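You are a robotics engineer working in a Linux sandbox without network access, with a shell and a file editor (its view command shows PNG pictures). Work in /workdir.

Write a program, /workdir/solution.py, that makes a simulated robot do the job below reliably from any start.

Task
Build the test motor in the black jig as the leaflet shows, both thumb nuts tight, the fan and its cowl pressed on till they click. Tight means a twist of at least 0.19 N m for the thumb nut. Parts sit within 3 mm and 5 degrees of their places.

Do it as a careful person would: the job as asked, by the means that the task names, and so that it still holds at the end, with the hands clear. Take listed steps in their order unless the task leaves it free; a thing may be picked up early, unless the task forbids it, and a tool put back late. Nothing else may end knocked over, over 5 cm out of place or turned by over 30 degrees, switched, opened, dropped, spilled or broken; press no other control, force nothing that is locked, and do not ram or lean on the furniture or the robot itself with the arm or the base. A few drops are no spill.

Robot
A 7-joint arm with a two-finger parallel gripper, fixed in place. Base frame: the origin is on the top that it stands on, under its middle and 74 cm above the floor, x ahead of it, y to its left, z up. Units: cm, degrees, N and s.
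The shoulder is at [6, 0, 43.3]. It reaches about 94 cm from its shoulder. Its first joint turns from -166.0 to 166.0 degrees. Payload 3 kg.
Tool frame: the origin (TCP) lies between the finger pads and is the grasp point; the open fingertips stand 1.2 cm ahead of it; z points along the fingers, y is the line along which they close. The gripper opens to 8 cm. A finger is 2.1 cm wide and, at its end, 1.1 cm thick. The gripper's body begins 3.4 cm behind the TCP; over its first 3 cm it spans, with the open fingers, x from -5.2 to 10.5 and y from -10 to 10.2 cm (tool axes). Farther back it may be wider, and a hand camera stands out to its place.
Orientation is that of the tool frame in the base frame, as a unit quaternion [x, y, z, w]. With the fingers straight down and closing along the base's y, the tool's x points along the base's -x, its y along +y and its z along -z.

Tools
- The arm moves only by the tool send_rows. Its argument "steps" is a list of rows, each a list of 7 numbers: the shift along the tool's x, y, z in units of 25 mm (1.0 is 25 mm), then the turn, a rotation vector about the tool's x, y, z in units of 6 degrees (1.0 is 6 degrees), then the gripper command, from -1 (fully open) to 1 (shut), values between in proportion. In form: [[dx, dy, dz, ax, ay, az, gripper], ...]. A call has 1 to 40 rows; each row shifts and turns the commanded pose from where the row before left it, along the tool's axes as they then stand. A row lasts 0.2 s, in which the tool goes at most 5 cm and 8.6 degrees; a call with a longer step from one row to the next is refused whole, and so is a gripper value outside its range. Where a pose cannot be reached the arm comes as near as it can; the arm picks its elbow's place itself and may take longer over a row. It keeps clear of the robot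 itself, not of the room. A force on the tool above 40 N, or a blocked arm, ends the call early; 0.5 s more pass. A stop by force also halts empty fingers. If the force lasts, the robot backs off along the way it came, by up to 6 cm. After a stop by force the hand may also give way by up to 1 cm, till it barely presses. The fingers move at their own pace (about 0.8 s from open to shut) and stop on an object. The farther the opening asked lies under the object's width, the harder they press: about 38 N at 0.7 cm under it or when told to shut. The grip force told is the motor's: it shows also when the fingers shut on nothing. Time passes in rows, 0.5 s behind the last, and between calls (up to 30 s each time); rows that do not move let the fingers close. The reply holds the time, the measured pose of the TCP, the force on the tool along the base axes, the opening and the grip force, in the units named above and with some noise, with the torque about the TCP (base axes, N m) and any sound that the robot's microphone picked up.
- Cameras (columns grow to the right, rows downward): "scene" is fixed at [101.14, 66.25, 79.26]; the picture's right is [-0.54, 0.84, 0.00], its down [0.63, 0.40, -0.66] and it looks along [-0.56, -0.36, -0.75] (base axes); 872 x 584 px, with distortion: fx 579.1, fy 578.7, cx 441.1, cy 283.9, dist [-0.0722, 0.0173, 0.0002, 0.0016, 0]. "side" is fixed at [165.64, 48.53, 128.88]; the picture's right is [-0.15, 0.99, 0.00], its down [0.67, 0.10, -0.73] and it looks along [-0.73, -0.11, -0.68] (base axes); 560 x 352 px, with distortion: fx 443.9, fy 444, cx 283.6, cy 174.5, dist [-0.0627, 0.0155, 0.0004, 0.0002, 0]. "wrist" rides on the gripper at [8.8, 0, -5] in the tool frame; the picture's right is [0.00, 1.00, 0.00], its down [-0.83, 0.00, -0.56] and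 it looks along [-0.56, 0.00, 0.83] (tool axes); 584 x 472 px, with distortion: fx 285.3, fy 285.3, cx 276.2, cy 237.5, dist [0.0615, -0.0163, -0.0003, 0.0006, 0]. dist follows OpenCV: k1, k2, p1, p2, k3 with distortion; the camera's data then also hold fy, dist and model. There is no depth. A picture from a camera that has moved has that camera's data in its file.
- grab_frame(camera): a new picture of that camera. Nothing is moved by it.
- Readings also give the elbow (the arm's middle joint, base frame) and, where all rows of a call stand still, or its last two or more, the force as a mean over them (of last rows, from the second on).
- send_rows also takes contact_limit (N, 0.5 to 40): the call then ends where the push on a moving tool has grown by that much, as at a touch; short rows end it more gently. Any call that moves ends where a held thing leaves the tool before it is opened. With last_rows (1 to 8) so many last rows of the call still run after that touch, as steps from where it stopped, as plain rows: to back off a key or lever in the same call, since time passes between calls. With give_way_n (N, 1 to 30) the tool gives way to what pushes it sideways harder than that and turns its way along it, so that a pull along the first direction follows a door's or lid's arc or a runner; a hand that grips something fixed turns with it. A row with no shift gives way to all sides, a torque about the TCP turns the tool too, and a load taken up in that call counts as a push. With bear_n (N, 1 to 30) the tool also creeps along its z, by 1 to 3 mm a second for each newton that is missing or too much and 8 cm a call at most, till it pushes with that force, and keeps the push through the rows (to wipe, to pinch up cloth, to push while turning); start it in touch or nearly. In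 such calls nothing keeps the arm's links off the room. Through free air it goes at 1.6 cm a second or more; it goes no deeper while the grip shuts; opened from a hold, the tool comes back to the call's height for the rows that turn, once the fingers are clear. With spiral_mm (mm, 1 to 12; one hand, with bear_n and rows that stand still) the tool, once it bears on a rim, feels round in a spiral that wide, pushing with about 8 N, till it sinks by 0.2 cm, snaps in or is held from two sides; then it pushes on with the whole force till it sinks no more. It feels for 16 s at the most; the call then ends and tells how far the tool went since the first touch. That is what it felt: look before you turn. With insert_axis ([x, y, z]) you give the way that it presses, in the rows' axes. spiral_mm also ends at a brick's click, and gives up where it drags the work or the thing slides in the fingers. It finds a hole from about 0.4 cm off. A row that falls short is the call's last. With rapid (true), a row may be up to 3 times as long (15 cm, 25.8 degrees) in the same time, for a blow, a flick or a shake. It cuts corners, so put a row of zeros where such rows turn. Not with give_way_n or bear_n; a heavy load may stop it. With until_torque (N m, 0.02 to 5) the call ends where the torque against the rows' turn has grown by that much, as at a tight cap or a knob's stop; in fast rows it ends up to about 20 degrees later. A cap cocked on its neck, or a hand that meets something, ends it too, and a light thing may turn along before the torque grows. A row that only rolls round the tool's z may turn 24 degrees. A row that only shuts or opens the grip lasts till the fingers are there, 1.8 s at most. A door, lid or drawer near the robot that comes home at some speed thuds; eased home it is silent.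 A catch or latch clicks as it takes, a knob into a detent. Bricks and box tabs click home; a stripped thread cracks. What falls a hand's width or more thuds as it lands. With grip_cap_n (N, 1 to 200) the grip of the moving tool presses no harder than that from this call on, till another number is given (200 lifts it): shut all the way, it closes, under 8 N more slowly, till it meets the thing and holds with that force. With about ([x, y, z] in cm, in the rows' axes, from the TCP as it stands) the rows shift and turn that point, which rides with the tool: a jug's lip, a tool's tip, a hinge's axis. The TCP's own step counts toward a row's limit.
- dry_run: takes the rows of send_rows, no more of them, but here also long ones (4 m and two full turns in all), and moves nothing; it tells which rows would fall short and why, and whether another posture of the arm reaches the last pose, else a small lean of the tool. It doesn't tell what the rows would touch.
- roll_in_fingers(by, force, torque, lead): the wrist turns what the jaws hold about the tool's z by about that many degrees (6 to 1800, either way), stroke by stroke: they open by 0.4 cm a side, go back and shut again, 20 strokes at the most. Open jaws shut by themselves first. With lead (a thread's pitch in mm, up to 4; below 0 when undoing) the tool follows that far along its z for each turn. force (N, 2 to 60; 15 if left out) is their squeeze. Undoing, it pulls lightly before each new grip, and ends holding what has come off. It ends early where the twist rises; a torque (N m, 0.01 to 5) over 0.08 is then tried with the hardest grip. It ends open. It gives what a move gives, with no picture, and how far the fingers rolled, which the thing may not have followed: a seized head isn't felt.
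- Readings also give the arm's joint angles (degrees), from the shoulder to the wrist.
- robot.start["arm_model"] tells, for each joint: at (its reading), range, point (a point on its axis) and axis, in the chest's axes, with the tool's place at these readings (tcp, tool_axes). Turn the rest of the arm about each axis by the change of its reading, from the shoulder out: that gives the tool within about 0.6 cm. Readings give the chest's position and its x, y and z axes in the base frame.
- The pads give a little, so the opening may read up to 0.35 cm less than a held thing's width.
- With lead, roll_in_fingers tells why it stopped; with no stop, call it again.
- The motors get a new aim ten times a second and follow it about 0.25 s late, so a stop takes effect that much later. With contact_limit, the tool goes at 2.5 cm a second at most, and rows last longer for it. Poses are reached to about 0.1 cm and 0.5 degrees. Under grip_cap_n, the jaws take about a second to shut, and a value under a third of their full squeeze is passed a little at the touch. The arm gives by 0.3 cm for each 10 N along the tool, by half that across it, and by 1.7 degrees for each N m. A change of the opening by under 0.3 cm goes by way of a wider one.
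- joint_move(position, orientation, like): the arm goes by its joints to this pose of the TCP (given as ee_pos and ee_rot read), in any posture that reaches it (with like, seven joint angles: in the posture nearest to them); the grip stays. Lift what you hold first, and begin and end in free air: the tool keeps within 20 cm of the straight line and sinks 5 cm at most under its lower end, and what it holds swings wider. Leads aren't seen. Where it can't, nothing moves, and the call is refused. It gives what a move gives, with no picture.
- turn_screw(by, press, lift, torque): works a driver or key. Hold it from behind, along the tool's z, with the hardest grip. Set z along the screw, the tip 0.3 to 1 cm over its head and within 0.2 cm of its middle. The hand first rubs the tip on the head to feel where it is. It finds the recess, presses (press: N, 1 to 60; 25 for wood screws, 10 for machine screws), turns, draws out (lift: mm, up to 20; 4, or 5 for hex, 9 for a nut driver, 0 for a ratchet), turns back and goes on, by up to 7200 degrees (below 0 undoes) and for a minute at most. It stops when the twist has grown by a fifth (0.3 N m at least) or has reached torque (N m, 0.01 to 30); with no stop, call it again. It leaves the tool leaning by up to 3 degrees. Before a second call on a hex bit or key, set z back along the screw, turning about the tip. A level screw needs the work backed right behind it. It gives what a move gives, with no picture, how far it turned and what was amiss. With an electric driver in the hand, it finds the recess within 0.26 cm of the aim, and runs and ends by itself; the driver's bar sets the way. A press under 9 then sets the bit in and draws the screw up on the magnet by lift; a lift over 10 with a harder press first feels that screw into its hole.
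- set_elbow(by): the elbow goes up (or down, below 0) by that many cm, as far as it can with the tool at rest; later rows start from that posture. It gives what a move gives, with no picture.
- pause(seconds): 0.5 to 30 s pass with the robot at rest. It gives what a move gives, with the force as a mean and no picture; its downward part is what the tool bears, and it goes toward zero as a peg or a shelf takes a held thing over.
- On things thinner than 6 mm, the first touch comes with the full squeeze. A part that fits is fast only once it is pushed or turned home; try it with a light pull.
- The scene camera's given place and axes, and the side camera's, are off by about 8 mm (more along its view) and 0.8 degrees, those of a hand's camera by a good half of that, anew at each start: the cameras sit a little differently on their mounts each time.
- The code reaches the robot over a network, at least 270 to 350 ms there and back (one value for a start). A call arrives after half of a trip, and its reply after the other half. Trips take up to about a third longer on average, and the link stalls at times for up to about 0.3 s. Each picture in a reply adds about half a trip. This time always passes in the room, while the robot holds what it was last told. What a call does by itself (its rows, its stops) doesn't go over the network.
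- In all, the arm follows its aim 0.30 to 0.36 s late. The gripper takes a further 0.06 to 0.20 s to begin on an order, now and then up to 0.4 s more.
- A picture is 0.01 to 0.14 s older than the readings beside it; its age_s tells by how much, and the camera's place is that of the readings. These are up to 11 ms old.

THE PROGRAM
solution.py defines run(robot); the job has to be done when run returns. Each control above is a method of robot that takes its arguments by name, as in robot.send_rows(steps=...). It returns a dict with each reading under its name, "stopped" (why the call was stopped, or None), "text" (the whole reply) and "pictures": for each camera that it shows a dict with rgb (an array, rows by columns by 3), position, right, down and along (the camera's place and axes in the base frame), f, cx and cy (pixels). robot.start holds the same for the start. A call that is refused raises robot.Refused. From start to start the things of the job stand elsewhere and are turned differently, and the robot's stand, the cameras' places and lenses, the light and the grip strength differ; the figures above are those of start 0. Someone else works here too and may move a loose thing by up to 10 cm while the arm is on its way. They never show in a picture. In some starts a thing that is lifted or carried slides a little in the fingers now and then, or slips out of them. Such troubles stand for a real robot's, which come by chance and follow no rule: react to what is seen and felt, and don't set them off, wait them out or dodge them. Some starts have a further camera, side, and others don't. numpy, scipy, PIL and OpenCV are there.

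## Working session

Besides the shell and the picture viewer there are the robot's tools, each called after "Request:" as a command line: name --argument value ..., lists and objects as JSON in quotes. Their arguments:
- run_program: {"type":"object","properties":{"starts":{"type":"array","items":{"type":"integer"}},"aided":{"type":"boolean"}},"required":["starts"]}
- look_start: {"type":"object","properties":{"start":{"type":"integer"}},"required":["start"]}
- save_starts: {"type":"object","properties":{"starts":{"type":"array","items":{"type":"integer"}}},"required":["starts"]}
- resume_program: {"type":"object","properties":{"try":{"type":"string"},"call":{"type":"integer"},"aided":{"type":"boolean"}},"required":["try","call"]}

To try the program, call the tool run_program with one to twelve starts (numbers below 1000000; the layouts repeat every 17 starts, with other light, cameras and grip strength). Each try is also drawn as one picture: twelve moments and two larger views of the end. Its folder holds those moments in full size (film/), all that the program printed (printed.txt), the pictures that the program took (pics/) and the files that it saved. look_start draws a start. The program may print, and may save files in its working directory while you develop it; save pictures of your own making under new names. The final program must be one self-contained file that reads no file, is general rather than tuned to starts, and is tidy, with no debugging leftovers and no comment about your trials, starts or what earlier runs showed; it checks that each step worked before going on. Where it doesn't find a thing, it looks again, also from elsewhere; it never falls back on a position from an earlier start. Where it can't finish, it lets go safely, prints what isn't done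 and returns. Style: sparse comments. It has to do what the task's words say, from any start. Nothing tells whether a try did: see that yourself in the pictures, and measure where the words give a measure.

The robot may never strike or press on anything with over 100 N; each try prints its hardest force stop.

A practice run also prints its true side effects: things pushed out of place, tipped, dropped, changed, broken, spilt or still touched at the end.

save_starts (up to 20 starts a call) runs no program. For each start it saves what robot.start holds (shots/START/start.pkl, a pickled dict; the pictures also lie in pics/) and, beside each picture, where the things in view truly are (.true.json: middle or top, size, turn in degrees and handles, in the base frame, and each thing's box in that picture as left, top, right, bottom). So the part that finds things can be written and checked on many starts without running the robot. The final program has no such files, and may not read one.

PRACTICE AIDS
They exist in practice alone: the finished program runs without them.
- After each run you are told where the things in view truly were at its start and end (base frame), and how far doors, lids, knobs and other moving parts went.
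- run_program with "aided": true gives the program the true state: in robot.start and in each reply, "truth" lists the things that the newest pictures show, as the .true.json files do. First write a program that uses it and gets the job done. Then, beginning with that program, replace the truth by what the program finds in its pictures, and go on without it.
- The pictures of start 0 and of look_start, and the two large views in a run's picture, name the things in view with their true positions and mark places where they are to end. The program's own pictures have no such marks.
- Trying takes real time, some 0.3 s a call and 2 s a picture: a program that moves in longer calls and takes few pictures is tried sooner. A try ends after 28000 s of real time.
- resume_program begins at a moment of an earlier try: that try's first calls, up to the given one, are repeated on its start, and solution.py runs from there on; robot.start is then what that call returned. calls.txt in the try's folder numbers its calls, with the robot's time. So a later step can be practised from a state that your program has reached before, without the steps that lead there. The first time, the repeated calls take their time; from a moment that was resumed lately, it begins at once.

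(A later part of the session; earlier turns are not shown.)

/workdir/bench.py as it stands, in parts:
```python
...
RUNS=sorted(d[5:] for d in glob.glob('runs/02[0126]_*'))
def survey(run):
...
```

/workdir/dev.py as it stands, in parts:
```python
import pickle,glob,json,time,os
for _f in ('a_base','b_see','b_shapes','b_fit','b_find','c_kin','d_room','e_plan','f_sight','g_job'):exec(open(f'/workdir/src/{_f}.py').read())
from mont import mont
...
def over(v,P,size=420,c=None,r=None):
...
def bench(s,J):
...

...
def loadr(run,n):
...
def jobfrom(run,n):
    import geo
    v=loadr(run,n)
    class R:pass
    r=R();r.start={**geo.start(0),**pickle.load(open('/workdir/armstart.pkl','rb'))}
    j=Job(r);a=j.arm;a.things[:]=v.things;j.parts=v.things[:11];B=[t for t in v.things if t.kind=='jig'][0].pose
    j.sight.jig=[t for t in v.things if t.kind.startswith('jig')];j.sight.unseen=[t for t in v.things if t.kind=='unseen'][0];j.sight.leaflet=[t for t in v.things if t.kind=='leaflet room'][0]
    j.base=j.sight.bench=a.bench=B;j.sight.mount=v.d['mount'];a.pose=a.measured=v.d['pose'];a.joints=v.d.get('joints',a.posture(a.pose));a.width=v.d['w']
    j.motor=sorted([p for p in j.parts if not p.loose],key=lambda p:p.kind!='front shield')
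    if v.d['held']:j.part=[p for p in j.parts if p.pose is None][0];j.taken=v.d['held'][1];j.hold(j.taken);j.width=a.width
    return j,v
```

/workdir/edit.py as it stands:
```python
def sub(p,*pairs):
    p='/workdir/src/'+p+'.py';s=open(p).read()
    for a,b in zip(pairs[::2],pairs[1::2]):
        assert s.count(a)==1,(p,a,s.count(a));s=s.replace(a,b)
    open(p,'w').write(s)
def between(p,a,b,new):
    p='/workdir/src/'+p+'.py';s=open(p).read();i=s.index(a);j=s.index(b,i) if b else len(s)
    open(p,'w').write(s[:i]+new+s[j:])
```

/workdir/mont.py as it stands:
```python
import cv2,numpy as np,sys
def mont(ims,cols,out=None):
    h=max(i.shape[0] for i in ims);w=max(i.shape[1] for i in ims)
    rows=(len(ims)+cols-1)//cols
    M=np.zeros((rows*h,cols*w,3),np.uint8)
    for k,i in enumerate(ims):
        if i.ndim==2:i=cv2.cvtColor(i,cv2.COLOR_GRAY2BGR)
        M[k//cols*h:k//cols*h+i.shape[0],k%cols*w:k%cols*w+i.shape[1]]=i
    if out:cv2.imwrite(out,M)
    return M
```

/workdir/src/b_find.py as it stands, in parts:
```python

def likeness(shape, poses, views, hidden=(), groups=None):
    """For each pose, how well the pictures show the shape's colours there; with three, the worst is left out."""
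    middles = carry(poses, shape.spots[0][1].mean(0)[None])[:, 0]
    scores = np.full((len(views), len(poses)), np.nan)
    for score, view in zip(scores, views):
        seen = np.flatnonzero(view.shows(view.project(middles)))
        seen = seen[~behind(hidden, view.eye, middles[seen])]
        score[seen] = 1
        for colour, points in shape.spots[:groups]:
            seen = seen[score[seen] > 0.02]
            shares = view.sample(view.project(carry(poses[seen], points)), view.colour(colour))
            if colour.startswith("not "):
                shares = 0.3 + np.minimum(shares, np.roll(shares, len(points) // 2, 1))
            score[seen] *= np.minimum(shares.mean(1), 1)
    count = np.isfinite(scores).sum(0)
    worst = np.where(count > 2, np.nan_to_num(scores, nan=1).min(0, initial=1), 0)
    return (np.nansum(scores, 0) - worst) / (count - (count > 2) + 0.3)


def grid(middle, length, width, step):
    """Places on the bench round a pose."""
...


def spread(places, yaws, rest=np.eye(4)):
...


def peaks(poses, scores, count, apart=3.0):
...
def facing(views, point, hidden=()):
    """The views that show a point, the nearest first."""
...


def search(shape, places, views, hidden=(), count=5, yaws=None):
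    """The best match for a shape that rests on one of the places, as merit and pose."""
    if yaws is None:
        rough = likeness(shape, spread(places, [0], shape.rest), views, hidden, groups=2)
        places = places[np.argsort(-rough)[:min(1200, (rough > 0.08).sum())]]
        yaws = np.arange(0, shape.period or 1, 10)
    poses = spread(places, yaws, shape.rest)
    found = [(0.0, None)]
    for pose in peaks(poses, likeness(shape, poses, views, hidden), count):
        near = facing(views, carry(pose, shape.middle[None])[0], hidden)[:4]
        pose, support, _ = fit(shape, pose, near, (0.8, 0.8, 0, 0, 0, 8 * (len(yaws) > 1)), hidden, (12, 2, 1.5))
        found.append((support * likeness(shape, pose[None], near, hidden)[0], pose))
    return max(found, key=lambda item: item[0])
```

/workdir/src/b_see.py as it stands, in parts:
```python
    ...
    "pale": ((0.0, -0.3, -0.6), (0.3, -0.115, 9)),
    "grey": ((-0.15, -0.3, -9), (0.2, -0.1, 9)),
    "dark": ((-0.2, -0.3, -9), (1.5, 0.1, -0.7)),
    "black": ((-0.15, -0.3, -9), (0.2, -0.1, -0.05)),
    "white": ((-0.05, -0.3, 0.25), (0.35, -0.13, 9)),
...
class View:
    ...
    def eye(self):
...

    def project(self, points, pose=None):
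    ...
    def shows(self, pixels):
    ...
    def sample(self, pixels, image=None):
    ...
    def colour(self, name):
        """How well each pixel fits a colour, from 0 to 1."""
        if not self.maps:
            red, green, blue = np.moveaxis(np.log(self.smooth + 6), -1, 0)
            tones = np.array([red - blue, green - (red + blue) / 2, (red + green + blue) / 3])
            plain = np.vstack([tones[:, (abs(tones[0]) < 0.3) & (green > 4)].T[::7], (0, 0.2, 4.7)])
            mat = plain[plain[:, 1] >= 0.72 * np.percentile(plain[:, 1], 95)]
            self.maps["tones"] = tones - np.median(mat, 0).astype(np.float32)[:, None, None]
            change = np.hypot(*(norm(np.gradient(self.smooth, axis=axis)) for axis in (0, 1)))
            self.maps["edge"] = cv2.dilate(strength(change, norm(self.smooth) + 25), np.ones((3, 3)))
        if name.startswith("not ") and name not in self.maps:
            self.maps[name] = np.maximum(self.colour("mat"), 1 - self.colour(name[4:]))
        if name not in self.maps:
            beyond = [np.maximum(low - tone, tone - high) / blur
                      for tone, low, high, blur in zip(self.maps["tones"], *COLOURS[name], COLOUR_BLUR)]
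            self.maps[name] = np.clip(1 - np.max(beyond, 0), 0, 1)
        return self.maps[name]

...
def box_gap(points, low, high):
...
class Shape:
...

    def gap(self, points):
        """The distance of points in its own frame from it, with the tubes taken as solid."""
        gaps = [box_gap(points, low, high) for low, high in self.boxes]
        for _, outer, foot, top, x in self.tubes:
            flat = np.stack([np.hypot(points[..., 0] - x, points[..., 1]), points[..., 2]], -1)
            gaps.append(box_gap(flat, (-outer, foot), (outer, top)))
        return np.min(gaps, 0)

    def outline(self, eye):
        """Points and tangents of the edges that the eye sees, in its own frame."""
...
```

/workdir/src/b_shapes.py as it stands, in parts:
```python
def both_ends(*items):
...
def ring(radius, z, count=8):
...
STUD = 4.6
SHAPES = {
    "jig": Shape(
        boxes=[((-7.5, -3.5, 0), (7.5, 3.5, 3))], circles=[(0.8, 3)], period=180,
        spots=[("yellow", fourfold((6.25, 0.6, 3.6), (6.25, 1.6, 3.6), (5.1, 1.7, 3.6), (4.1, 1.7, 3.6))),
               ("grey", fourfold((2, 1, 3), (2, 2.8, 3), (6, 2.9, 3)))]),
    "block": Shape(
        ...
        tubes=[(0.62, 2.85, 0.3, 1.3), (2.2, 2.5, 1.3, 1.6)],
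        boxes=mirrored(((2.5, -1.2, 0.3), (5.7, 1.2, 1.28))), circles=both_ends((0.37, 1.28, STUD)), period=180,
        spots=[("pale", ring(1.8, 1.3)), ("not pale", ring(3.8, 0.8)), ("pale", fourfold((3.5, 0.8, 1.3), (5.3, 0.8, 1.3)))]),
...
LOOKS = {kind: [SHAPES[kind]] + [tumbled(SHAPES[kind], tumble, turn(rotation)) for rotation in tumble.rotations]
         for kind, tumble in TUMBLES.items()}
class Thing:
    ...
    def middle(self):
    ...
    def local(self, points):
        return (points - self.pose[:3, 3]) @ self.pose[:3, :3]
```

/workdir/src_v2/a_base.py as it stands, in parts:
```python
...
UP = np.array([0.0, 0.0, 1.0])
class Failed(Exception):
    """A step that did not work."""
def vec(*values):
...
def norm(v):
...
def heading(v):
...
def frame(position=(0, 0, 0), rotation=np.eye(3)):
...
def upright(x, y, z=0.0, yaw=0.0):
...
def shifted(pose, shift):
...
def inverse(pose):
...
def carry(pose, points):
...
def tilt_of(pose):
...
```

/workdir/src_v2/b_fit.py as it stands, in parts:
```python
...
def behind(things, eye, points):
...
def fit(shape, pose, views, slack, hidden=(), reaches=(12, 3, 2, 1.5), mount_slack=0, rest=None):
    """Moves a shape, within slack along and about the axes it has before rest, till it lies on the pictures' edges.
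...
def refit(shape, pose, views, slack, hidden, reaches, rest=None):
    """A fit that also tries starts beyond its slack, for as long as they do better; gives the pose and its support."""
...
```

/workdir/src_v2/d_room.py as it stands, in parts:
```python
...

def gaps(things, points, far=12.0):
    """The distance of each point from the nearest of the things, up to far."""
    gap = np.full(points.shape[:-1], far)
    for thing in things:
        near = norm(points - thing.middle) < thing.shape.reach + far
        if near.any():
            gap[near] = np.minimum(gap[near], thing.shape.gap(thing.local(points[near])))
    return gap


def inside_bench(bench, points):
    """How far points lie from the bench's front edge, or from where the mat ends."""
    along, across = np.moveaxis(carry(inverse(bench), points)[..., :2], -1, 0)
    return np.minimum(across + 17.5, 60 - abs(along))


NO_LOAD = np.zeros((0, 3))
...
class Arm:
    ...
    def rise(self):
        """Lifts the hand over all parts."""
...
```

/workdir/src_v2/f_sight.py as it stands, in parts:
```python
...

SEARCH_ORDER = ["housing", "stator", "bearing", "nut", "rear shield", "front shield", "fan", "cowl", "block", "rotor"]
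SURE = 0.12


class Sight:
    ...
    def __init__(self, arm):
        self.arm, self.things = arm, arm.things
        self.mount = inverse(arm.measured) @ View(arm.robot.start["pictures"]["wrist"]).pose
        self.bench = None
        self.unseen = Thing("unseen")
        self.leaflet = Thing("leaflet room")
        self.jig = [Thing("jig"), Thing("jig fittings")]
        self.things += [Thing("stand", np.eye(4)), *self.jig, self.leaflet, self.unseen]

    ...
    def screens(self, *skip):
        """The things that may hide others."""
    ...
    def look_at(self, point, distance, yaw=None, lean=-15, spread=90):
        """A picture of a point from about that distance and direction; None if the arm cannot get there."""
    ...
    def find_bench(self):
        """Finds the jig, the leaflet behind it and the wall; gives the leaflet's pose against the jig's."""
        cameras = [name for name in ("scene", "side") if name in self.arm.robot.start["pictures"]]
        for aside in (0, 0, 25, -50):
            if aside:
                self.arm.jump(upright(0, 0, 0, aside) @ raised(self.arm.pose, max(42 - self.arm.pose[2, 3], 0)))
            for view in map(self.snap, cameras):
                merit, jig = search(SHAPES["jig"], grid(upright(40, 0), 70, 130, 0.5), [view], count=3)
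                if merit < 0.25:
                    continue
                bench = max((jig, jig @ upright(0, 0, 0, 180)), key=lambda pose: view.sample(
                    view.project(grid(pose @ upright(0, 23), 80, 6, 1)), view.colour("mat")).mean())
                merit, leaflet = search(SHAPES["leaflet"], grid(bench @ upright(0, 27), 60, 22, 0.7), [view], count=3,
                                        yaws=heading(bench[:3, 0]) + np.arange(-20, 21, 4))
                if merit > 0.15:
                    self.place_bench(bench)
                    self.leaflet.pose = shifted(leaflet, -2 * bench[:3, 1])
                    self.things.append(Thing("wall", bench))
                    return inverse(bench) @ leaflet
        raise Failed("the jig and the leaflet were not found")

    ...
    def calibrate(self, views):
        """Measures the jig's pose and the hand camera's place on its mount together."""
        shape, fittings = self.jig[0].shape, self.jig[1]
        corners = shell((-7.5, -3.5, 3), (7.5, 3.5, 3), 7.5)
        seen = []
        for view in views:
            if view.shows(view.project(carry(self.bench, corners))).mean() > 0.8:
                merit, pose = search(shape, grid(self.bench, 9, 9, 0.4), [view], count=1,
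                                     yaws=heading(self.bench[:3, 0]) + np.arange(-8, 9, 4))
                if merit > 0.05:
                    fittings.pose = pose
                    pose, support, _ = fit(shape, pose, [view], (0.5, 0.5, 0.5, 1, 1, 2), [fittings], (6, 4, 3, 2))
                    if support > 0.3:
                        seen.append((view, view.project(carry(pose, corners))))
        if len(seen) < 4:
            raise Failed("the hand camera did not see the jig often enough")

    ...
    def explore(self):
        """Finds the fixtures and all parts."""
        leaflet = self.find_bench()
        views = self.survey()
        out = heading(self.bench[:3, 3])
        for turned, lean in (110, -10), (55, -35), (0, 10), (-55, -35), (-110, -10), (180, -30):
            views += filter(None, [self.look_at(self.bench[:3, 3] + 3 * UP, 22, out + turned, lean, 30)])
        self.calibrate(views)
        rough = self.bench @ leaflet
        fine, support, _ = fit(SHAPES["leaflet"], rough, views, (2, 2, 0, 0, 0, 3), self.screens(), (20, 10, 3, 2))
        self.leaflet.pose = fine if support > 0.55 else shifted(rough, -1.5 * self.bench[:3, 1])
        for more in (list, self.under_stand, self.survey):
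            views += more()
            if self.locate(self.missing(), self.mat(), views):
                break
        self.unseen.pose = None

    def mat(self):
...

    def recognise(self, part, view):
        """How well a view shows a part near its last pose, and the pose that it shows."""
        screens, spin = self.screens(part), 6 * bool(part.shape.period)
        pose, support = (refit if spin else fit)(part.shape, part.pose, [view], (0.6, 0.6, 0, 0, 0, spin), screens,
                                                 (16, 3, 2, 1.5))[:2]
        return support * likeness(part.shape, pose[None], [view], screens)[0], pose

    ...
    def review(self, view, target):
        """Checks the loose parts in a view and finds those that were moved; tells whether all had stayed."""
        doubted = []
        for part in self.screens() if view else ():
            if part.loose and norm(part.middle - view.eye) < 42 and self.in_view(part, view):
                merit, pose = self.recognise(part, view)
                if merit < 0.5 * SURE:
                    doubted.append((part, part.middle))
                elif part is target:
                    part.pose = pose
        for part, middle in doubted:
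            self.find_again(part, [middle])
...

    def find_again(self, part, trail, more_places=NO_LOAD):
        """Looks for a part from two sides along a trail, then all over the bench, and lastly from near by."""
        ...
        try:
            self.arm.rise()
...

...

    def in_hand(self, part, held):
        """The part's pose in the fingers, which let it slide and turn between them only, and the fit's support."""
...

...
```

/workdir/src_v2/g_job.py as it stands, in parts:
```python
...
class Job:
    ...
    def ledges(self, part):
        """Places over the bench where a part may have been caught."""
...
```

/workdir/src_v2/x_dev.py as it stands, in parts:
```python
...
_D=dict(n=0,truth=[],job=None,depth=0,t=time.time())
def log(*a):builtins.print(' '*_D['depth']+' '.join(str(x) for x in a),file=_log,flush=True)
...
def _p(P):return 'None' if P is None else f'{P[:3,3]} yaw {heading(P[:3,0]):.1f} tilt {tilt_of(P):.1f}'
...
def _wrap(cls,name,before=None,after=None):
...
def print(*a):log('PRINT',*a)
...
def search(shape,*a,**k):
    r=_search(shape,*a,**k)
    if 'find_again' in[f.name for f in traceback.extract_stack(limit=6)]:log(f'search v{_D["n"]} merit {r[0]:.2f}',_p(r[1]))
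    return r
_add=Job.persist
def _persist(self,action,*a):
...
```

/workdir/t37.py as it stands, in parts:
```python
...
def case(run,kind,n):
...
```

View /workdir/v/a.png

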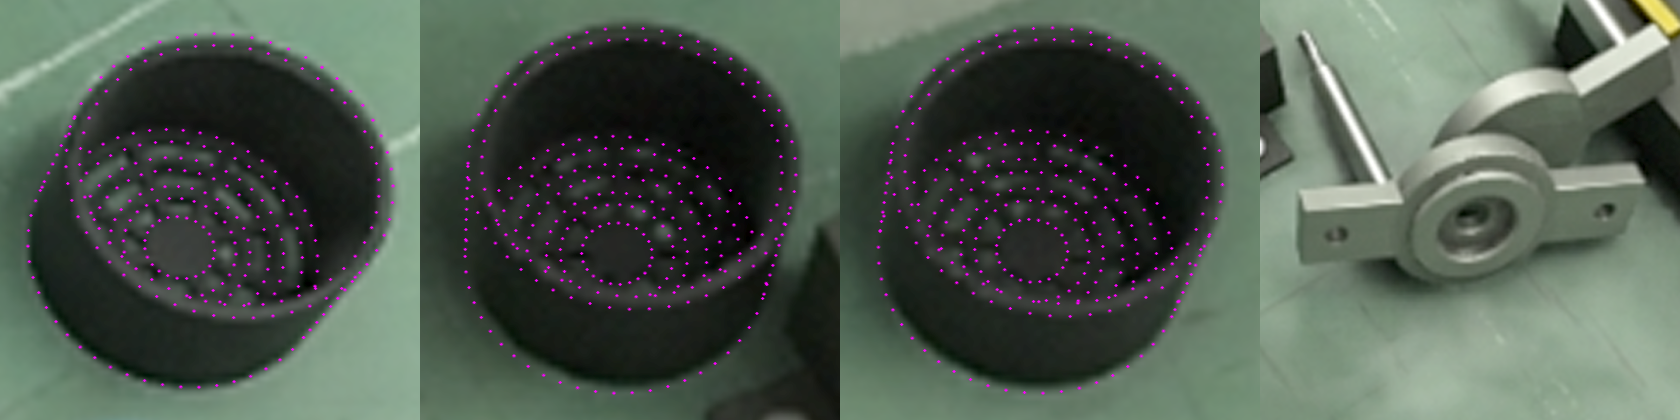

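```bash
cd /workdir; cat > t35.py <<'E'
from t37 import *
def tones(P,views):
    out=[]
    for v in views:
        v.colour('mat');u=v.project(P);ok=v.shows(u)
        if ok.any():out.append(np.array([v.sample(u[ok],np.ascontiguousarray(t)) for t in v.maps['tones']]).T)
    return np.percentile(np.vstack(out),[10,30,50,90],0).T.round(2)
for run,kind,n,near,c,tilt in CASES:
    if kind=='cowl' and tilt in(0,180) or kind=='stator' and tilt>10:
        job,S,part,views=case(run,kind,n)
        print(kind,tilt,*tones(c+ring(2.4 if kind=='cowl' else 1.2,0,20),views))
from bench import *
for run in('026_start39','026_start45','020_start5'):
    job,views,true,block=survey(run);P=grid(upright(8,10),10,20,1);vs=[v for v in views if not behind(job.sight.screens(),v.eye,P).mean()>.7]
    P=[P[~behind(job.sight.screens(),v.eye,P)] for v in vs]
    for v,p in zip(vs,P):
        if v.shows(v.project(p)).sum()>20:print(run,v.name,*tones(p,[v]))
E
python3 t35.py | head -24
```

```text
stator 90 [-0.05 -0.03 -0.01  0.21] [-0.21 -0.2  -0.19 -0.16] [-1.33 -1.09 -0.91 -0.04]
cowl 0 [0.05 0.06 0.06 0.08] [-0.2  -0.19 -0.18 -0.13] [-1.13 -0.89 -0.74 -0.47]
cowl 180 [-0.02  0.02  0.04  0.1 ] [-0.14 -0.13 -0.09 -0.01] [-2.32 -2.04 -1.95 -1.2 ]
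stator 90 [-0.05 -0.04 -0.04  0.68] [-0.22 -0.21 -0.2  -0.14] [-1.1  -0.69 -0.2   0.11]
cowl 0 [0.05 0.07 0.07 0.09] [-0.21 -0.19 -0.19 -0.15] [-1.14 -1.   -0.84 -0.42]
cowl 0 [0.06 0.07 0.08 0.09] [-0.21 -0.2  -0.19 -0.16] [-1.11 -0.83 -0.76 -0.44]
cowl 0 [0.05 0.06 0.07 0.09] [-0.21 -0.19 -0.18 -0.13] [-1.02 -0.91 -0.78 -0.39]
stator 180 [-0.1   0.1   0.37  1.32] [-0.35 -0.18 -0.12 -0.05] [-2.15 -1.65 -1.44 -0.26]
cowl 180 [-0.02  0.03  0.05  0.09] [-0.17 -0.13 -0.1  -0.03] [-2.32 -2.15 -1.78 -1.1 ]
cowl 180 [-0.03  0.03  0.04  0.07] [-0.14 -0.1  -0.09 -0.03] [-2.47 -2.3  -1.87 -1.28]
stator 73 [-0.04 -0.03 -0.02  0.1 ] [-0.2  -0.18 -0.16 -0.13] [-1.38 -1.01 -0.72 -0.32]
026_start39 v008 [-0.03 -0.01 -0.    0.03] [-0.02  0.01  0.02  0.05] [-1.54 -1.38 -1.11 -0.82]
026_start39 v009 [-0.03 -0.01 -0.    0.03] [-0.01  0.01  0.02  0.06] [-1.24 -0.92 -0.8  -0.24]
026_start39 v010 [-0.03 -0.01  0.01  0.04] [-0.03 -0.01  0.01  0.03] [-1.43 -1.12 -0.95 -0.2 ]
026_start39 v011 [-0.03 -0.01 -0.    0.03] [-0.03 -0.01  0.01  0.03] [-1.36 -1.11 -0.96 -0.17]
026_start39 v012 [-0.02  0.01  0.03  0.21] [-0.15 -0.13  0.01  0.04] [-1.13 -0.97 -0.75 -0.29]
026_start45 v008 [-0.01 -0.    0.01  0.08] [-0.08 -0.04 -0.    0.04] [-1.15 -0.84 -0.55 -0.08]
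026_start45 v009 [0.01 0.02 0.03 0.08] [-0.13 -0.1  -0.07 -0.  ] [-0.7  -0.38 -0.13  0.33]
026_start45 v010 [0.01 0.03 0.03 0.07] [-0.08 -0.07 -0.05 -0.  ] [-1.41 -1.17 -0.73 -0.06]
026_start45 v011 [-0.    0.02  0.03  0.06] [-0.11 -0.09 -0.07 -0.  ] [-1.41 -1.06 -0.63  0.01]
026_start45 v012 [-0.02  0.    0.02  0.05] [-0.06 -0.03 -0.01  0.03] [-1.36 -1.26 -1.13 -0.54]
026_start45 v018 [0.   0.02 0.03 0.05] [-0.07 -0.04 -0.03  0.01] [-1.48 -1.08 -0.81 -0.24]
026_start45 v019 [-0.01  0.    0.01  0.05] [-0.03 -0.    0.01  0.04] [-1.58 -0.99 -0.69 -0.26]
026_start45 v020 [-0.02 -0.01  0.    0.06] [-0.04  0.01  0.02  0.04] [-1.75 -1.2  -0.82 -0.33]
```

```bash
cd /workdir; python3 - <<'E'
from edit import *
sub('b_see','''            self.maps["tones"] = tones - np.median(mat, 0).astype(np.float32)[:, None, None]
''','''            tones -= np.median(mat, 0).astype(np.float32)[:, None, None]
            tones[1] -= 0.12 * np.clip(-1.4 - tones[2], 0, 1)  # the darkest places count as grey
            self.maps["tones"] = tones
''')
sub('b_shapes','circles=both_ends((0.37, 1.28, STUD)), period=180,','''period=180,
        circles=both_ends((0.37, 1.28, STUD), (0.37, 0.28, STUD)) + [(1.3, 0), (2.35, 0)],''')
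E
cat > t36.py <<'E'
from bench import *
for run in (RUNS[::3]+['025_start3','026_start39'])[int(sys.argv[1])::2]:
    t0=time.time();job,views,true,block=survey(run);S=job.sight
    true.append(S.bench@upright(13.05,15.55));things=job.parts+[block];out=[]
    for t in things:t.pose=None
    screens=S.screens();mat=S.mat();mat=mat[(gaps(screens,mat+UP*.7,3.)>.6)&(gaps([S.leaflet],mat)>-1)]
    for i,p in enumerate(things):
        m=search(p.shape,grid(true[i],3,3,.4),views,screens)[0];out.append(f'{p.kind[:3]} {m:.2f}')
        if i in(4,8):continue
        own=np.array([P[:3,3] for t,P in zip(things,true) if t.kind==p.kind])
        f,Q=search(p.shape,mat[norm(mat[:,None]-own).min(1)>6],views,screens)
        if f>.08:
            d=[norm(P[:3,3]-Q[:3,3]) for P in true];out[-1]+=f'/{f:.2f}@'+(things[np.argmin(d)].kind[:3] if min(d)<5 else str((inverse(S.bench)@Q)[:2,3].round().astype(int)))
    print(run[4:],' '.join(out),flush=True)
E
export OMP_NUM_THREADS=1; time (python3 t36.py 0 > v/b0.txt & python3 t36.py 1 > v/b1.txt; wait); cat v/b0.txt v/b1.txt;  (python3 t37.py 0 > v/b0.txt & python3 t37.py 1 > v/b1.txt; wait); sort v/b0.txt v/b1.txt | grep "^cowl\|^rear"| sed 's/ 02/ /' | paste - - -d'|'
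```

```text
start0 fro 0.39/0.17@rea bea 0.51 sta 0.46 rot 0.47/0.17@[-6 27] bea 0.51 hou 0.47 rea 0.57/0.12@fro nut 0.52 nut 0.49 fan 0.56/0.12@rea cow 0.51/0.12@rea blo 0.45
start1 fro 0.46 bea 0.46 sta 0.26 rot 0.31 bea 0.61 hou 0.59 rea 0.43/0.16@fro nut 0.50 nut 0.53 fan 0.42 cow 0.41 blo 0.38
start19 fro 0.50/0.16@rea bea 0.58 sta 0.34 rot 0.38/0.10@[-2 24] bea 0.56 hou 0.73 rea 0.55/0.22@fro nut 0.42 nut 0.56 fan 0.60/0.12@rea cow 0.40/0.09@fro blo 0.46
start34 fro 0.36/0.18@rea bea 0.56 sta 0.34 rot 0.34/0.14@[-29  27] bea 0.64 hou 0.48 rea 0.63/0.11@fro nut 0.53 nut 0.41 fan 0.45/0.16@rea cow 0.52/0.12@rea blo 0.43
start48 fro 0.38/0.14@rea bea 0.47 sta 0.29 rot 0.43/0.10@[-11  29] bea 0.51 hou 0.56 rea 0.49/0.21@fro nut 0.49 nut 0.41 fan 0.55/0.13@rea cow 0.37/0.08@rea blo 0.42
start39 fro 0.61/0.10@rea bea 0.71 sta 0.49 rot 0.48/0.15@[-9 28] bea 0.52 hou 0.70 rea 0.48/0.12@fro nut 0.43 nut 0.50 fan 0.24/0.20@cow cow 0.40/0.13@rea blo 0.35
start14 fro 0.38/0.19@rea bea 0.57/0.09@sta sta 0.37 rot 0.42/0.13@[-11  28] bea 0.46 hou 0.46 rea 0.45/0.16@fro nut 0.47 nut 0.42 fan 0.52/0.16@rea cow 0.24/0.09@rea blo 0.33
start4 fro 0.48/0.10@rea bea 0.71 sta 0.40 rot 0.46/0.11@[-12  29] bea 0.37 hou 0.69 rea 0.36/0.20@fro nut 0.39 nut 0.48 fan 0.42 cow 0.23 blo 0.37
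start27 fro 0.34/0.11@rea bea 0.62/0.09@sta sta 0.26 rot 0.43/0.11@[-42  31] bea 0.55 hou 0.69 rea 0.34/0.13@fro nut 0.67 nut 0.62 fan 0.61 cow 0.43/0.11@[-41  30] blo 0.50
start42 fro 0.50/0.08@rea bea 0.53/0.08@sta sta 0.37 rot 0.36/0.14@[-4 26] bea 0.63 hou 0.71 rea 0.50/0.14@fro nut 0.32 nut 0.61 fan 0.59 cow 0.34 blo 0.38
start3 fro 0.38/0.21@rea bea 0.45/0.12@[-52  29] sta 0.36 rot 0.27 bea 0.42 hou 0.41 rea 0.46/0.21@fro nut 0.55 nut 0.41 fan 0.48/0.11@blo cow 0.36/0.08@[-50  29] blo 0.27
cowl 0 5_1 121 0:0.47 90:0.23!1 180:0.31|cowl 0 5_3 150 0:0.41 90:0.18!2 180:0.35
cowl 0 5_3 172 0:0.44 90:0.22!1 180:0.31|cowl 0 5_3 182 0:0.40 90:0.22!1 180:0.31
cowl 159 5_6 140 0:0.21!6 90:0.26 180:0.26!6|cowl 159 5_6 142n 0:0.08!6 90:0.13!8 180:0.19!6
cowl 180 5_10 133 0:0.27 90:0.16!2 180:0.36|cowl 180 5_6 118 0:0.23 90:0.19!15 180:0.37
cowl 180 5_6 124 0:0.24 90:0.11!1 180:0.34|cowl 90 5_6 132 0:0.04!1 90:0.49 180:0.03!1
rear shield 0 5_3 154 0:0.33 180:0.38|rear shield 110 5_6 93 0:0.05!3 180:0.05!2
real	4m40.769s
user	4m6.950s
sys	2m31.793s
```

```bash
cd /workdir; python3 - <<'E'
from edit import *
sub('b_see','"grey": ((-0.15, -0.3, -9)','"grey": ((-0.15, -0.35, -9)','"dark": ((-0.2, -0.3, -9)','"dark": ((-0.2, -0.45, -9)','"black": ((-0.15, -0.3, -9)','"black": ((-0.15, -0.35, -9)',
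'''    def gap(self, points):
        """The distance of points in its own frame from it, with the tubes taken as solid."""
        gaps = [box_gap(points, low, high) for low, high in self.boxes]
        for _, outer, foot, top, x in self.tubes:
            flat = np.stack([np.hypot(points[..., 0] - x, points[..., 1]), points[..., 2]], -1)
            gaps.append(box_gap(flat, (-outer, foot), (outer, top)))
''','''    def gap(self, points, hollow=False):
        """The distance of points in its own frame from it, with the tubes taken as solid unless asked."""
        gaps = [box_gap(points, low, high) for low, high in self.boxes]
        for inner, outer, foot, top, x in self.tubes:
            flat = np.stack([np.hypot(points[..., 0] - x, points[..., 1]), points[..., 2]], -1)
            gaps.append(box_gap(flat, (inner * hollow or -outer, foot), (outer, top)))
''')
between('d_room','def gaps(','def inside_bench','')
sub('b_shapes','''        return (points - self.pose[:3, 3]) @ self.pose[:3, :3]
''','''        return (points - self.pose[:3, 3]) @ self.pose[:3, :3]


def gaps(things, points, far=12.0, hollow=False):
    """The distance of each point from the nearest of the things, up to far."""
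    gap = np.full(points.shape[:-1], far)
    for thing in things:
        near = norm(points - thing.middle) < thing.shape.reach + far
        if near.any():
            gap[near] = np.minimum(gap[near], thing.shape.gap(thing.local(points[near]), hollow))
    return gap
''')
between('b_find','def search(',None,'''Match = namedtuple("Match", "merit pose shape")
NO_MATCH = Match(0.0, None, None)


def best_match(matches):
    return max(matches, key=lambda match: match.merit, default=NO_MATCH)


def judge(shape, pose, support, views, hidden):
    """A match whose merit counts its edges, its colours and how little it runs into the bench or other things."""
    points = carry(pose, shape.lines[:, :3])
    clash = np.mean(np.minimum(gaps(hidden, points, 1.0, True), points[:, 2] + 0.1) < -0.3)
    return Match(support * likeness(shape, pose[None], views, hidden)[0] * max(1 - 3 * clash, 0), pose, shape)


def search(shape, places, views, hidden=(), count=5, yaws=None):
    """The best match for a shape that rests on one of the places."""
    if yaws is None:
        rough = likeness(shape, spread(places, [0], shape.rest), views, hidden, groups=2)
        places = places[np.argsort(-rough)[:min(1200, (rough > 0.08).sum())]]
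        yaws = np.arange(0, shape.period or 1, 10)
    poses, found = spread(places, yaws, shape.rest), []
    for pose in peaks(poses, likeness(shape, poses, views, hidden), count):
        near = facing(views, carry(pose, shape.middle[None])[0], hidden)[:4]
        pose, support, _ = fit(shape, pose, near, (0.8, 0.8, 0, 0, 0, 8 * (len(yaws) > 1)), hidden, (12, 2, 1.5))
        found.append(judge(shape, pose, support, near, hidden))
    return best_match(found)


def loosened(match, views, hidden):
    """A match after it was let rise and lean, as a thing does that rests on another."""
    shape = match.shape
    centred = shifted(shape.rest, -carry(shape.rest, shape.middle[None])[0])
    axis = abs(shape.rest[:3, 2]) > 0.9
    turns = np.where(axis & (not SHAPES_SPIN[id(shape.lines)]), 0, 9)
    pose, support = refit(shape, match.pose, views, (0.7, 0.7, 0.7, *turns), hidden, (24, 10, 3, 2, 1.5), centred)
    return judge(shape, pose, support, views, hidden)
''')
sub('b_find','''    axis = abs(shape.rest[:3, 2]) > 0.9
    turns = np.where(axis & (not SHAPES_SPIN[id(shape.lines)]), 0, 9)
''','''    turns = 9 * ((abs(shape.rest[:3, 2]) < 0.99) | bool(len(shape.boxes)))
''')
sub('f_sight','merit, jig = search(','merit, jig, _ = search(','''merit, leaflet = search(SHAPES["leaflet"], grid(bench @ upright(0, 27), 60, 22, 0.7), [view], count=3,
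                                        yaws''','''merit, leaflet, _ = search(SHAPES["leaflet"], grid(bench @ upright(0, 27), 60, 22, 0.7), [view], count=3,
                                           yaws''','''merit, pose = search(shape, grid(self.bench, 9, 9, 0.4), [view], count=1,
                                     yaws''','''merit, pose, _ = search(shape, grid(self.bench, 9, 9, 0.4), [view], count=1,
                                        yaws''',
'''"front shield", "fan", "cowl", "block", "rotor"]
SURE = 0.12
''','''"front shield", "cowl", "block", "fan", "rotor"]
# Merits of a match: worth a closer look, enough after that, enough among known things, and enough in any case.
HINT, FAIR, GOOD, CLEAR = 0.04, 0.13, 0.2, 0.3
''','merit < 0.5 * SURE','merit < 1.5 * HINT',
'''        self.things += [Thing("stand", np.eye(4)), *self.jig''','''        self.stand = Thing("stand", np.eye(4))
        self.things += [self.stand, *self.jig''')
between('f_sight','        for more in (list, self.under_stand, self.survey):','    def recognise','''        for more, least in product((list, self.under_stand), (CLEAR, GOOD)):
            views += more() if self.missing() and least == CLEAR else []
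            for thing in self.missing():
                match = self.match(thing, [thing.shape], [self.mat()], views)
                thing.pose = match.pose if match.merit > least else None
        for thing in self.missing():
            self.hunt(thing, [thing.shape], [self.mat()], views)
        self.unseen.pose = None

    def mat(self):
        """The places on the mat that nothing takes up."""
        places = grid(self.bench @ upright(0, 7), 108, 48, 0.4)
        screens = self.screens()
        places = places[(gaps(screens, places + 0.7 * UP, 1.0) > 0.6) & (gaps([self.leaflet], places) > -1.5)]
        return places[gaps([other for other in screens if other.kind == "rotor"], places + 5 * UP, 1.0) > 0.6]

    def missing(self):
        things = [thing for thing in self.things if thing.pose is None and thing.kind in SEARCH_ORDER]
        return sorted(things, key=lambda thing: SEARCH_ORDER.index(thing.kind))

    def match(self, thing, looks, regions, views):
        """The best match of a thing's looks in some sets of places; in doubt it is taken to stand."""
        matches = [search(look, places, views, self.screens(thing)) for look in looks for places in regions]
        return max(matches, key=lambda match: match.merit * (1.3 if match.shape is looks[0] else 1))

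    def examine(self, thing, looks, regions, point, views):
        """The best match round a point in closer pictures, also for a thing that has come to rest on another."""
        screens = self.screens(thing)
        views = facing(self.look_round(point, 22) + views, point, [self.stand])[:3]
        regions = [places[norm(places[:, :2] - point[:2]) < 7] for places in regions]
        resting = self.match(thing, looks, regions, views)
        if resting.merit > CLEAR or len(looks) == 1:
            return resting
        places = np.vstack([grid(frame((*point[:2], height)), 11, 11, 0.5) for height in np.arange(0, 4.1, 0.8)])
        matches = [search(look, places, views, screens) for look in looks]
        propped = best_match(loosened(match, views, screens) for match in [resting, *matches] if match.merit > 0)
        return propped if propped.merit > 1.2 * resting.merit + 0.03 else resting

    def hunt(self, thing, looks, regions, views):
        """Follows up the best matches for a thing; tells whether it was found."""
        for _ in range(3):
            match = self.match(thing, looks, regions, views)
            if match.merit < HINT:
                break
            point = carry(match.pose, match.shape.middle[None])[0]
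            if match.merit < CLEAR or match.shape is not looks[0]:
                match = self.examine(thing, looks, regions, point, views)
            if match.merit > FAIR:
                thing.pose, thing.shape = match.pose, match.shape
                return True
            regions = [places[norm(places[:, :2] - point[:2]) > 5] for places in regions]
        return False

''')
between('f_sight','    def find_again','    def in_hand','''    def find_again(self, part, trail, ledges=NO_LOAD):
        """Looks for a part from two sides along a trail, then all over the bench and under the stand."""
        part.pose, self.unseen.pose = None, self.bench
        try:
            self.arm.rise()
            spots = np.linspace(trail[0], trail[-1], int(norm(trail[-1] - trail[0]) / 18) + 1) * (1, 1, 0)
            views = [view for spot in spots for view in self.look_round(spot, 34)]
            for more, farthest in (list, 16), (self.survey, np.inf), (self.under_stand, np.inf):
                views += more()
                regions = [places[norm(places[:, None, :2] - spots[:, :2]).min(1) < farthest] for places in (self.mat(), ledges)]
                if self.hunt(part, LOOKS[part.kind], regions, views):
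                    return
        finally:
            self.unseen.pose = None
        raise Failed(f"the {part.kind} was not found")

    def look_round(self, point, distance):
        """Pictures of a point from two sides; from low down if it lies under the stand."""
        if behind([self.stand], point + 30 * UP, point[None])[0]:
            views = [self.look_at(point, 32, heading(vec(-10, 0, 0) - point) + turned, 25, 15) for turned in (-20, 20)]
        else:
            views = [self.look_at(point, distance, heading(point) + turned, -15) for turned in (-50, 50)]
        return [view for view in views if view]

''')
sub('x_dev','''    if 'find_again' in[f.name for f in traceback.extract_stack(limit=6)]:log(f'search v{_D["n"]} merit {r[0]:.2f}',_p(r[1]))''',
'''    if 'hunt' in[f.name for f in traceback.extract_stack(limit=7)] and r[0]>.03:log(f'search v{_D["n"]} merit {r[0]:.2f}',_p(r[1]))''',
'''_add=Job.persist''','''_wrap(Sight,'examine',after=lambda s,r,t,*a:f'{t.kind} v{_D["n"]} merit {r.merit:.2f} {_p(r.pose)}')
_add=Job.persist''')
sub('b_find','''def likeness(''','''# ---------------------------------------------------------------- searching

def likeness(''')
E
grep -n "sight.stand\|j.sight.jig" dev.py | head -3
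sed -i "s/    j.base=j.sight.bench=a.bench=B;/    j.sight.stand=[t for t in v.things if t.kind=='stand'][0];j.base=j.sight.bench=a.bench=B;/" dev.py
cat > t38.py <<'E'
from t37 import *
SEL=eval(sys.argv[2]) if len(sys.argv)>2 else None
for run,kind,n,near,c,tilt in sorted(CASES,key=lambda c:(c[1],c[5]))[int(sys.argv[1])::2]:
    if near or tilt<5 and (n+len(kind))%3 and kind not in('cowl','rotor','rear shield') and c[2]<SHAPES[kind].height/2+.3:continue
    if SEL and (kind,tilt) not in SEL:continue
    job,S,part,views=case(run,kind,n);t0=time.time()
    if not all(v.shows(v.project(c)) for v in views):continue
    nxt=[k for k in CASES if k[:3]==(run,kind,n+2) and k[3]]
    close=[loadr(run,n+1),loadr(run,n+2)] if nxt else []
    S.look_round=lambda *a:close
    regions=[p[norm(p[:,:2]-c[:2])<14] for p in(S.mat(),job.ledges(part))]
    notes=[];ex=S.examine
    def exam(*a):
        m=ex(*a);notes.append(f'{m.merit:.2f}');return m
    S.examine=exam
    ok=S.hunt(part,LOOKS[kind],regions,views)
    print(f'{kind} {tilt} {run[2:3]}_{run[9:]} {n}{"n"*len(nxt)}',f'-> {tilt_of(part.pose):.0f} e{norm(part.middle-c):.1f}' if ok else 'NONE',*notes,f'{time.time()-t0:.0f}s',flush=True)
E
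export OMP_NUM_THREADS=1; time (python3 t38.py 0 > v/b0.txt & python3 t38.py 1 > v/b1.txt; wait); sort v/b0.txt v/b1.txt | paste - - - -d'|'
```

```text
46:    j.sight.jig=[t for t in v.things if t.kind.startswith('jig')];j.sight.unseen=[t for t in v.things if t.kind=='unseen'][0];j.sight.leaflet=[t for t in v.things if t.kind=='leaflet room'][0]
bearing 0 0_0 35 -> 0 e0.1 1s|bearing 0 1_9 20 -> 0 e0.0 1s|bearing 0 5_10 77 -> 90 e3.1 0.32 2s
bearing 0 5_6 86 -> 0 e0.1 1s|bearing 0 6_34 29 -> 0 e0.1 1s|bearing 180 5_1 99 -> 0 e0.1 1s
bearing 180 5_10 152 -> 0 e0.1 1s|cowl 0 5_1 121 -> 0 e0.1 3s|cowl 0 5_3 150 -> 0 e0.1 2s
cowl 0 5_3 172 -> 0 e0.1 2s|cowl 0 5_3 182 -> 0 e0.0 2s|cowl 159 5_6 140n -> 180 e5.8 0.27 39s
cowl 180 5_10 133 -> 180 e0.1 0.36 3s|cowl 180 5_6 118 -> 180 e0.1 0.38 4s|cowl 180 5_6 124 -> 180 e0.1 0.34 4s
cowl 90 5_6 132 -> 90 e0.1 0.50 4s|fan 0 0_11 33 -> 0 e0.1 1s|fan 0 6_39 93n NONE 1s
fan 141 5_10 127n -> 143 e0.2 0.28 11s|front shield 0 6_39 60 -> 0 e0.0 5s|front shield 8 5_1 62 -> 0 e0.7 5s
front shield 98 5_6 44 -> 104 e10.6 0.10 0.18 75s|housing 0 1_15 53 -> 0 e0.0 1s|housing 180 5_10 149 -> 0 e0.0 1s
housing 180 5_10 72 -> 0 e0.1 1s|housing 90 5_1 93n -> 90 e0.0 0.63 2s|housing 90 5_3 141n -> 90 e0.1 0.43 2s
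housing 90 5_3 159n -> 90 e0.1 0.54 2s|housing 90 5_6 70 -> 90 e0.2 0.42 1s|nut 0 1_1 48 -> 0 e0.2 1s
nut 0 1_15 69 -> 0 e0.0 0s|nut 0 6_42 87 -> 0 e0.1 1s|nut 78 1_15 75 -> 78 e0.0 0.70 1s
nut 78 2_24 95 -> 78 e0.2 0.40 1s|nut 78 5_1 128 -> 78 e0.1 0.47 1s|nut 78 5_10 140 -> 78 e0.1 0.59 1s
nut 78 5_3 201 -> 78 e0.0 0.61 1s|nut 78 5_3 215 -> 78 e0.0 0.54 1s|rear shield 0 1_4 92 -> 0 e0.1 1s
rear shield 0 5_1 104 -> 0 e0.0 1s|rear shield 0 5_10 42 -> 0 e0.1 2s|rear shield 0 5_3 154 -> 0 e0.1 2s
rear shield 0 6_42 27 -> 0 e0.1 2s|rear shield 0 6_42 36 -> 0 e0.1 3s|rear shield 110 5_6 93 NONE 2s
rotor 0 5_3 32 -> 0 e0.1 7s|rotor 90 5_1 23n -> 90 e0.1 0.46 4s|rotor 90 5_1 31n -> 90 e0.6 0.22 15s
rotor 90 5_10 33n -> 90 e0.1 0.43 4s|rotor 90 5_3 224n -> 90 e0.1 0.24 22s|rotor 90 5_6 21n -> 90 e0.1 0.42 3s
rotor 90 5_6 29n -> 90 e0.1 0.28 17s|stator 0 2_20 48 -> 0 e0.1 2s|stator 0 5_10 63 -> 0 e0.0 3s
stator 180 5_6 65 -> 0 e0.2 1s|stator 73 6_46 53 -> 73 e0.3 0.44 17s|stator 90 5_1 75 -> 90 e0.1 0.39 3s
stator 90 5_3 124 -> 90 e0.1 0.29 18s||
real	3m36.412s
user	4m33.731s
sys	0m32.614s
```

```bash
cd /workdir; cat > t35.py <<'E'
from t37 import *
L=[]
for run,kind,n,near,c,tilt in CASES:
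    if near or (kind,tilt) not in(('cowl',159),('front shield',98)) and (run,n)!=('025_start10',77):continue
    job,S,part,views=case(run,kind,n)
    nxt=[k for k in CASES if k[:3]==(run,kind,n+2) and k[3]]
    close=[loadr(run,n+1),loadr(run,n+2)] if nxt else []
    regions=[p[norm(p[:,:2]-c[:2])<14] for p in(S.mat(),job.ledges(part))];S.look_round=lambda *a:close
    for pt in (c,):
        m=S.examine(part,LOOKS[kind],regions,pt,views);print(kind,m.merit,tilt_of(m.pose),carry(m.pose,m.shape.middle[None])[0]-c)
    for v in (close or views):
        Sh=SHAPES[kind];P=m.pose;L.append(over(v,carry(P,Sh.outline(carry(inverse(P),v.eye[None])[0])[:,:3]),420,v.project(c[None])[0],11*285/norm(c-v.eye)))
mont(L,4,'v/a.png')
E
python3 t35.py
```

```text
bearing 0.3192528276646189 89.99999999999999 [ 0.076 -0.958 -2.933]
front shield 0.04477365479429839 95.0 [-4.566 -1.351  3.056]
cowl 0.21813736562111777 160.98312783564873 [-0.051 -0.037 -0.114]
```

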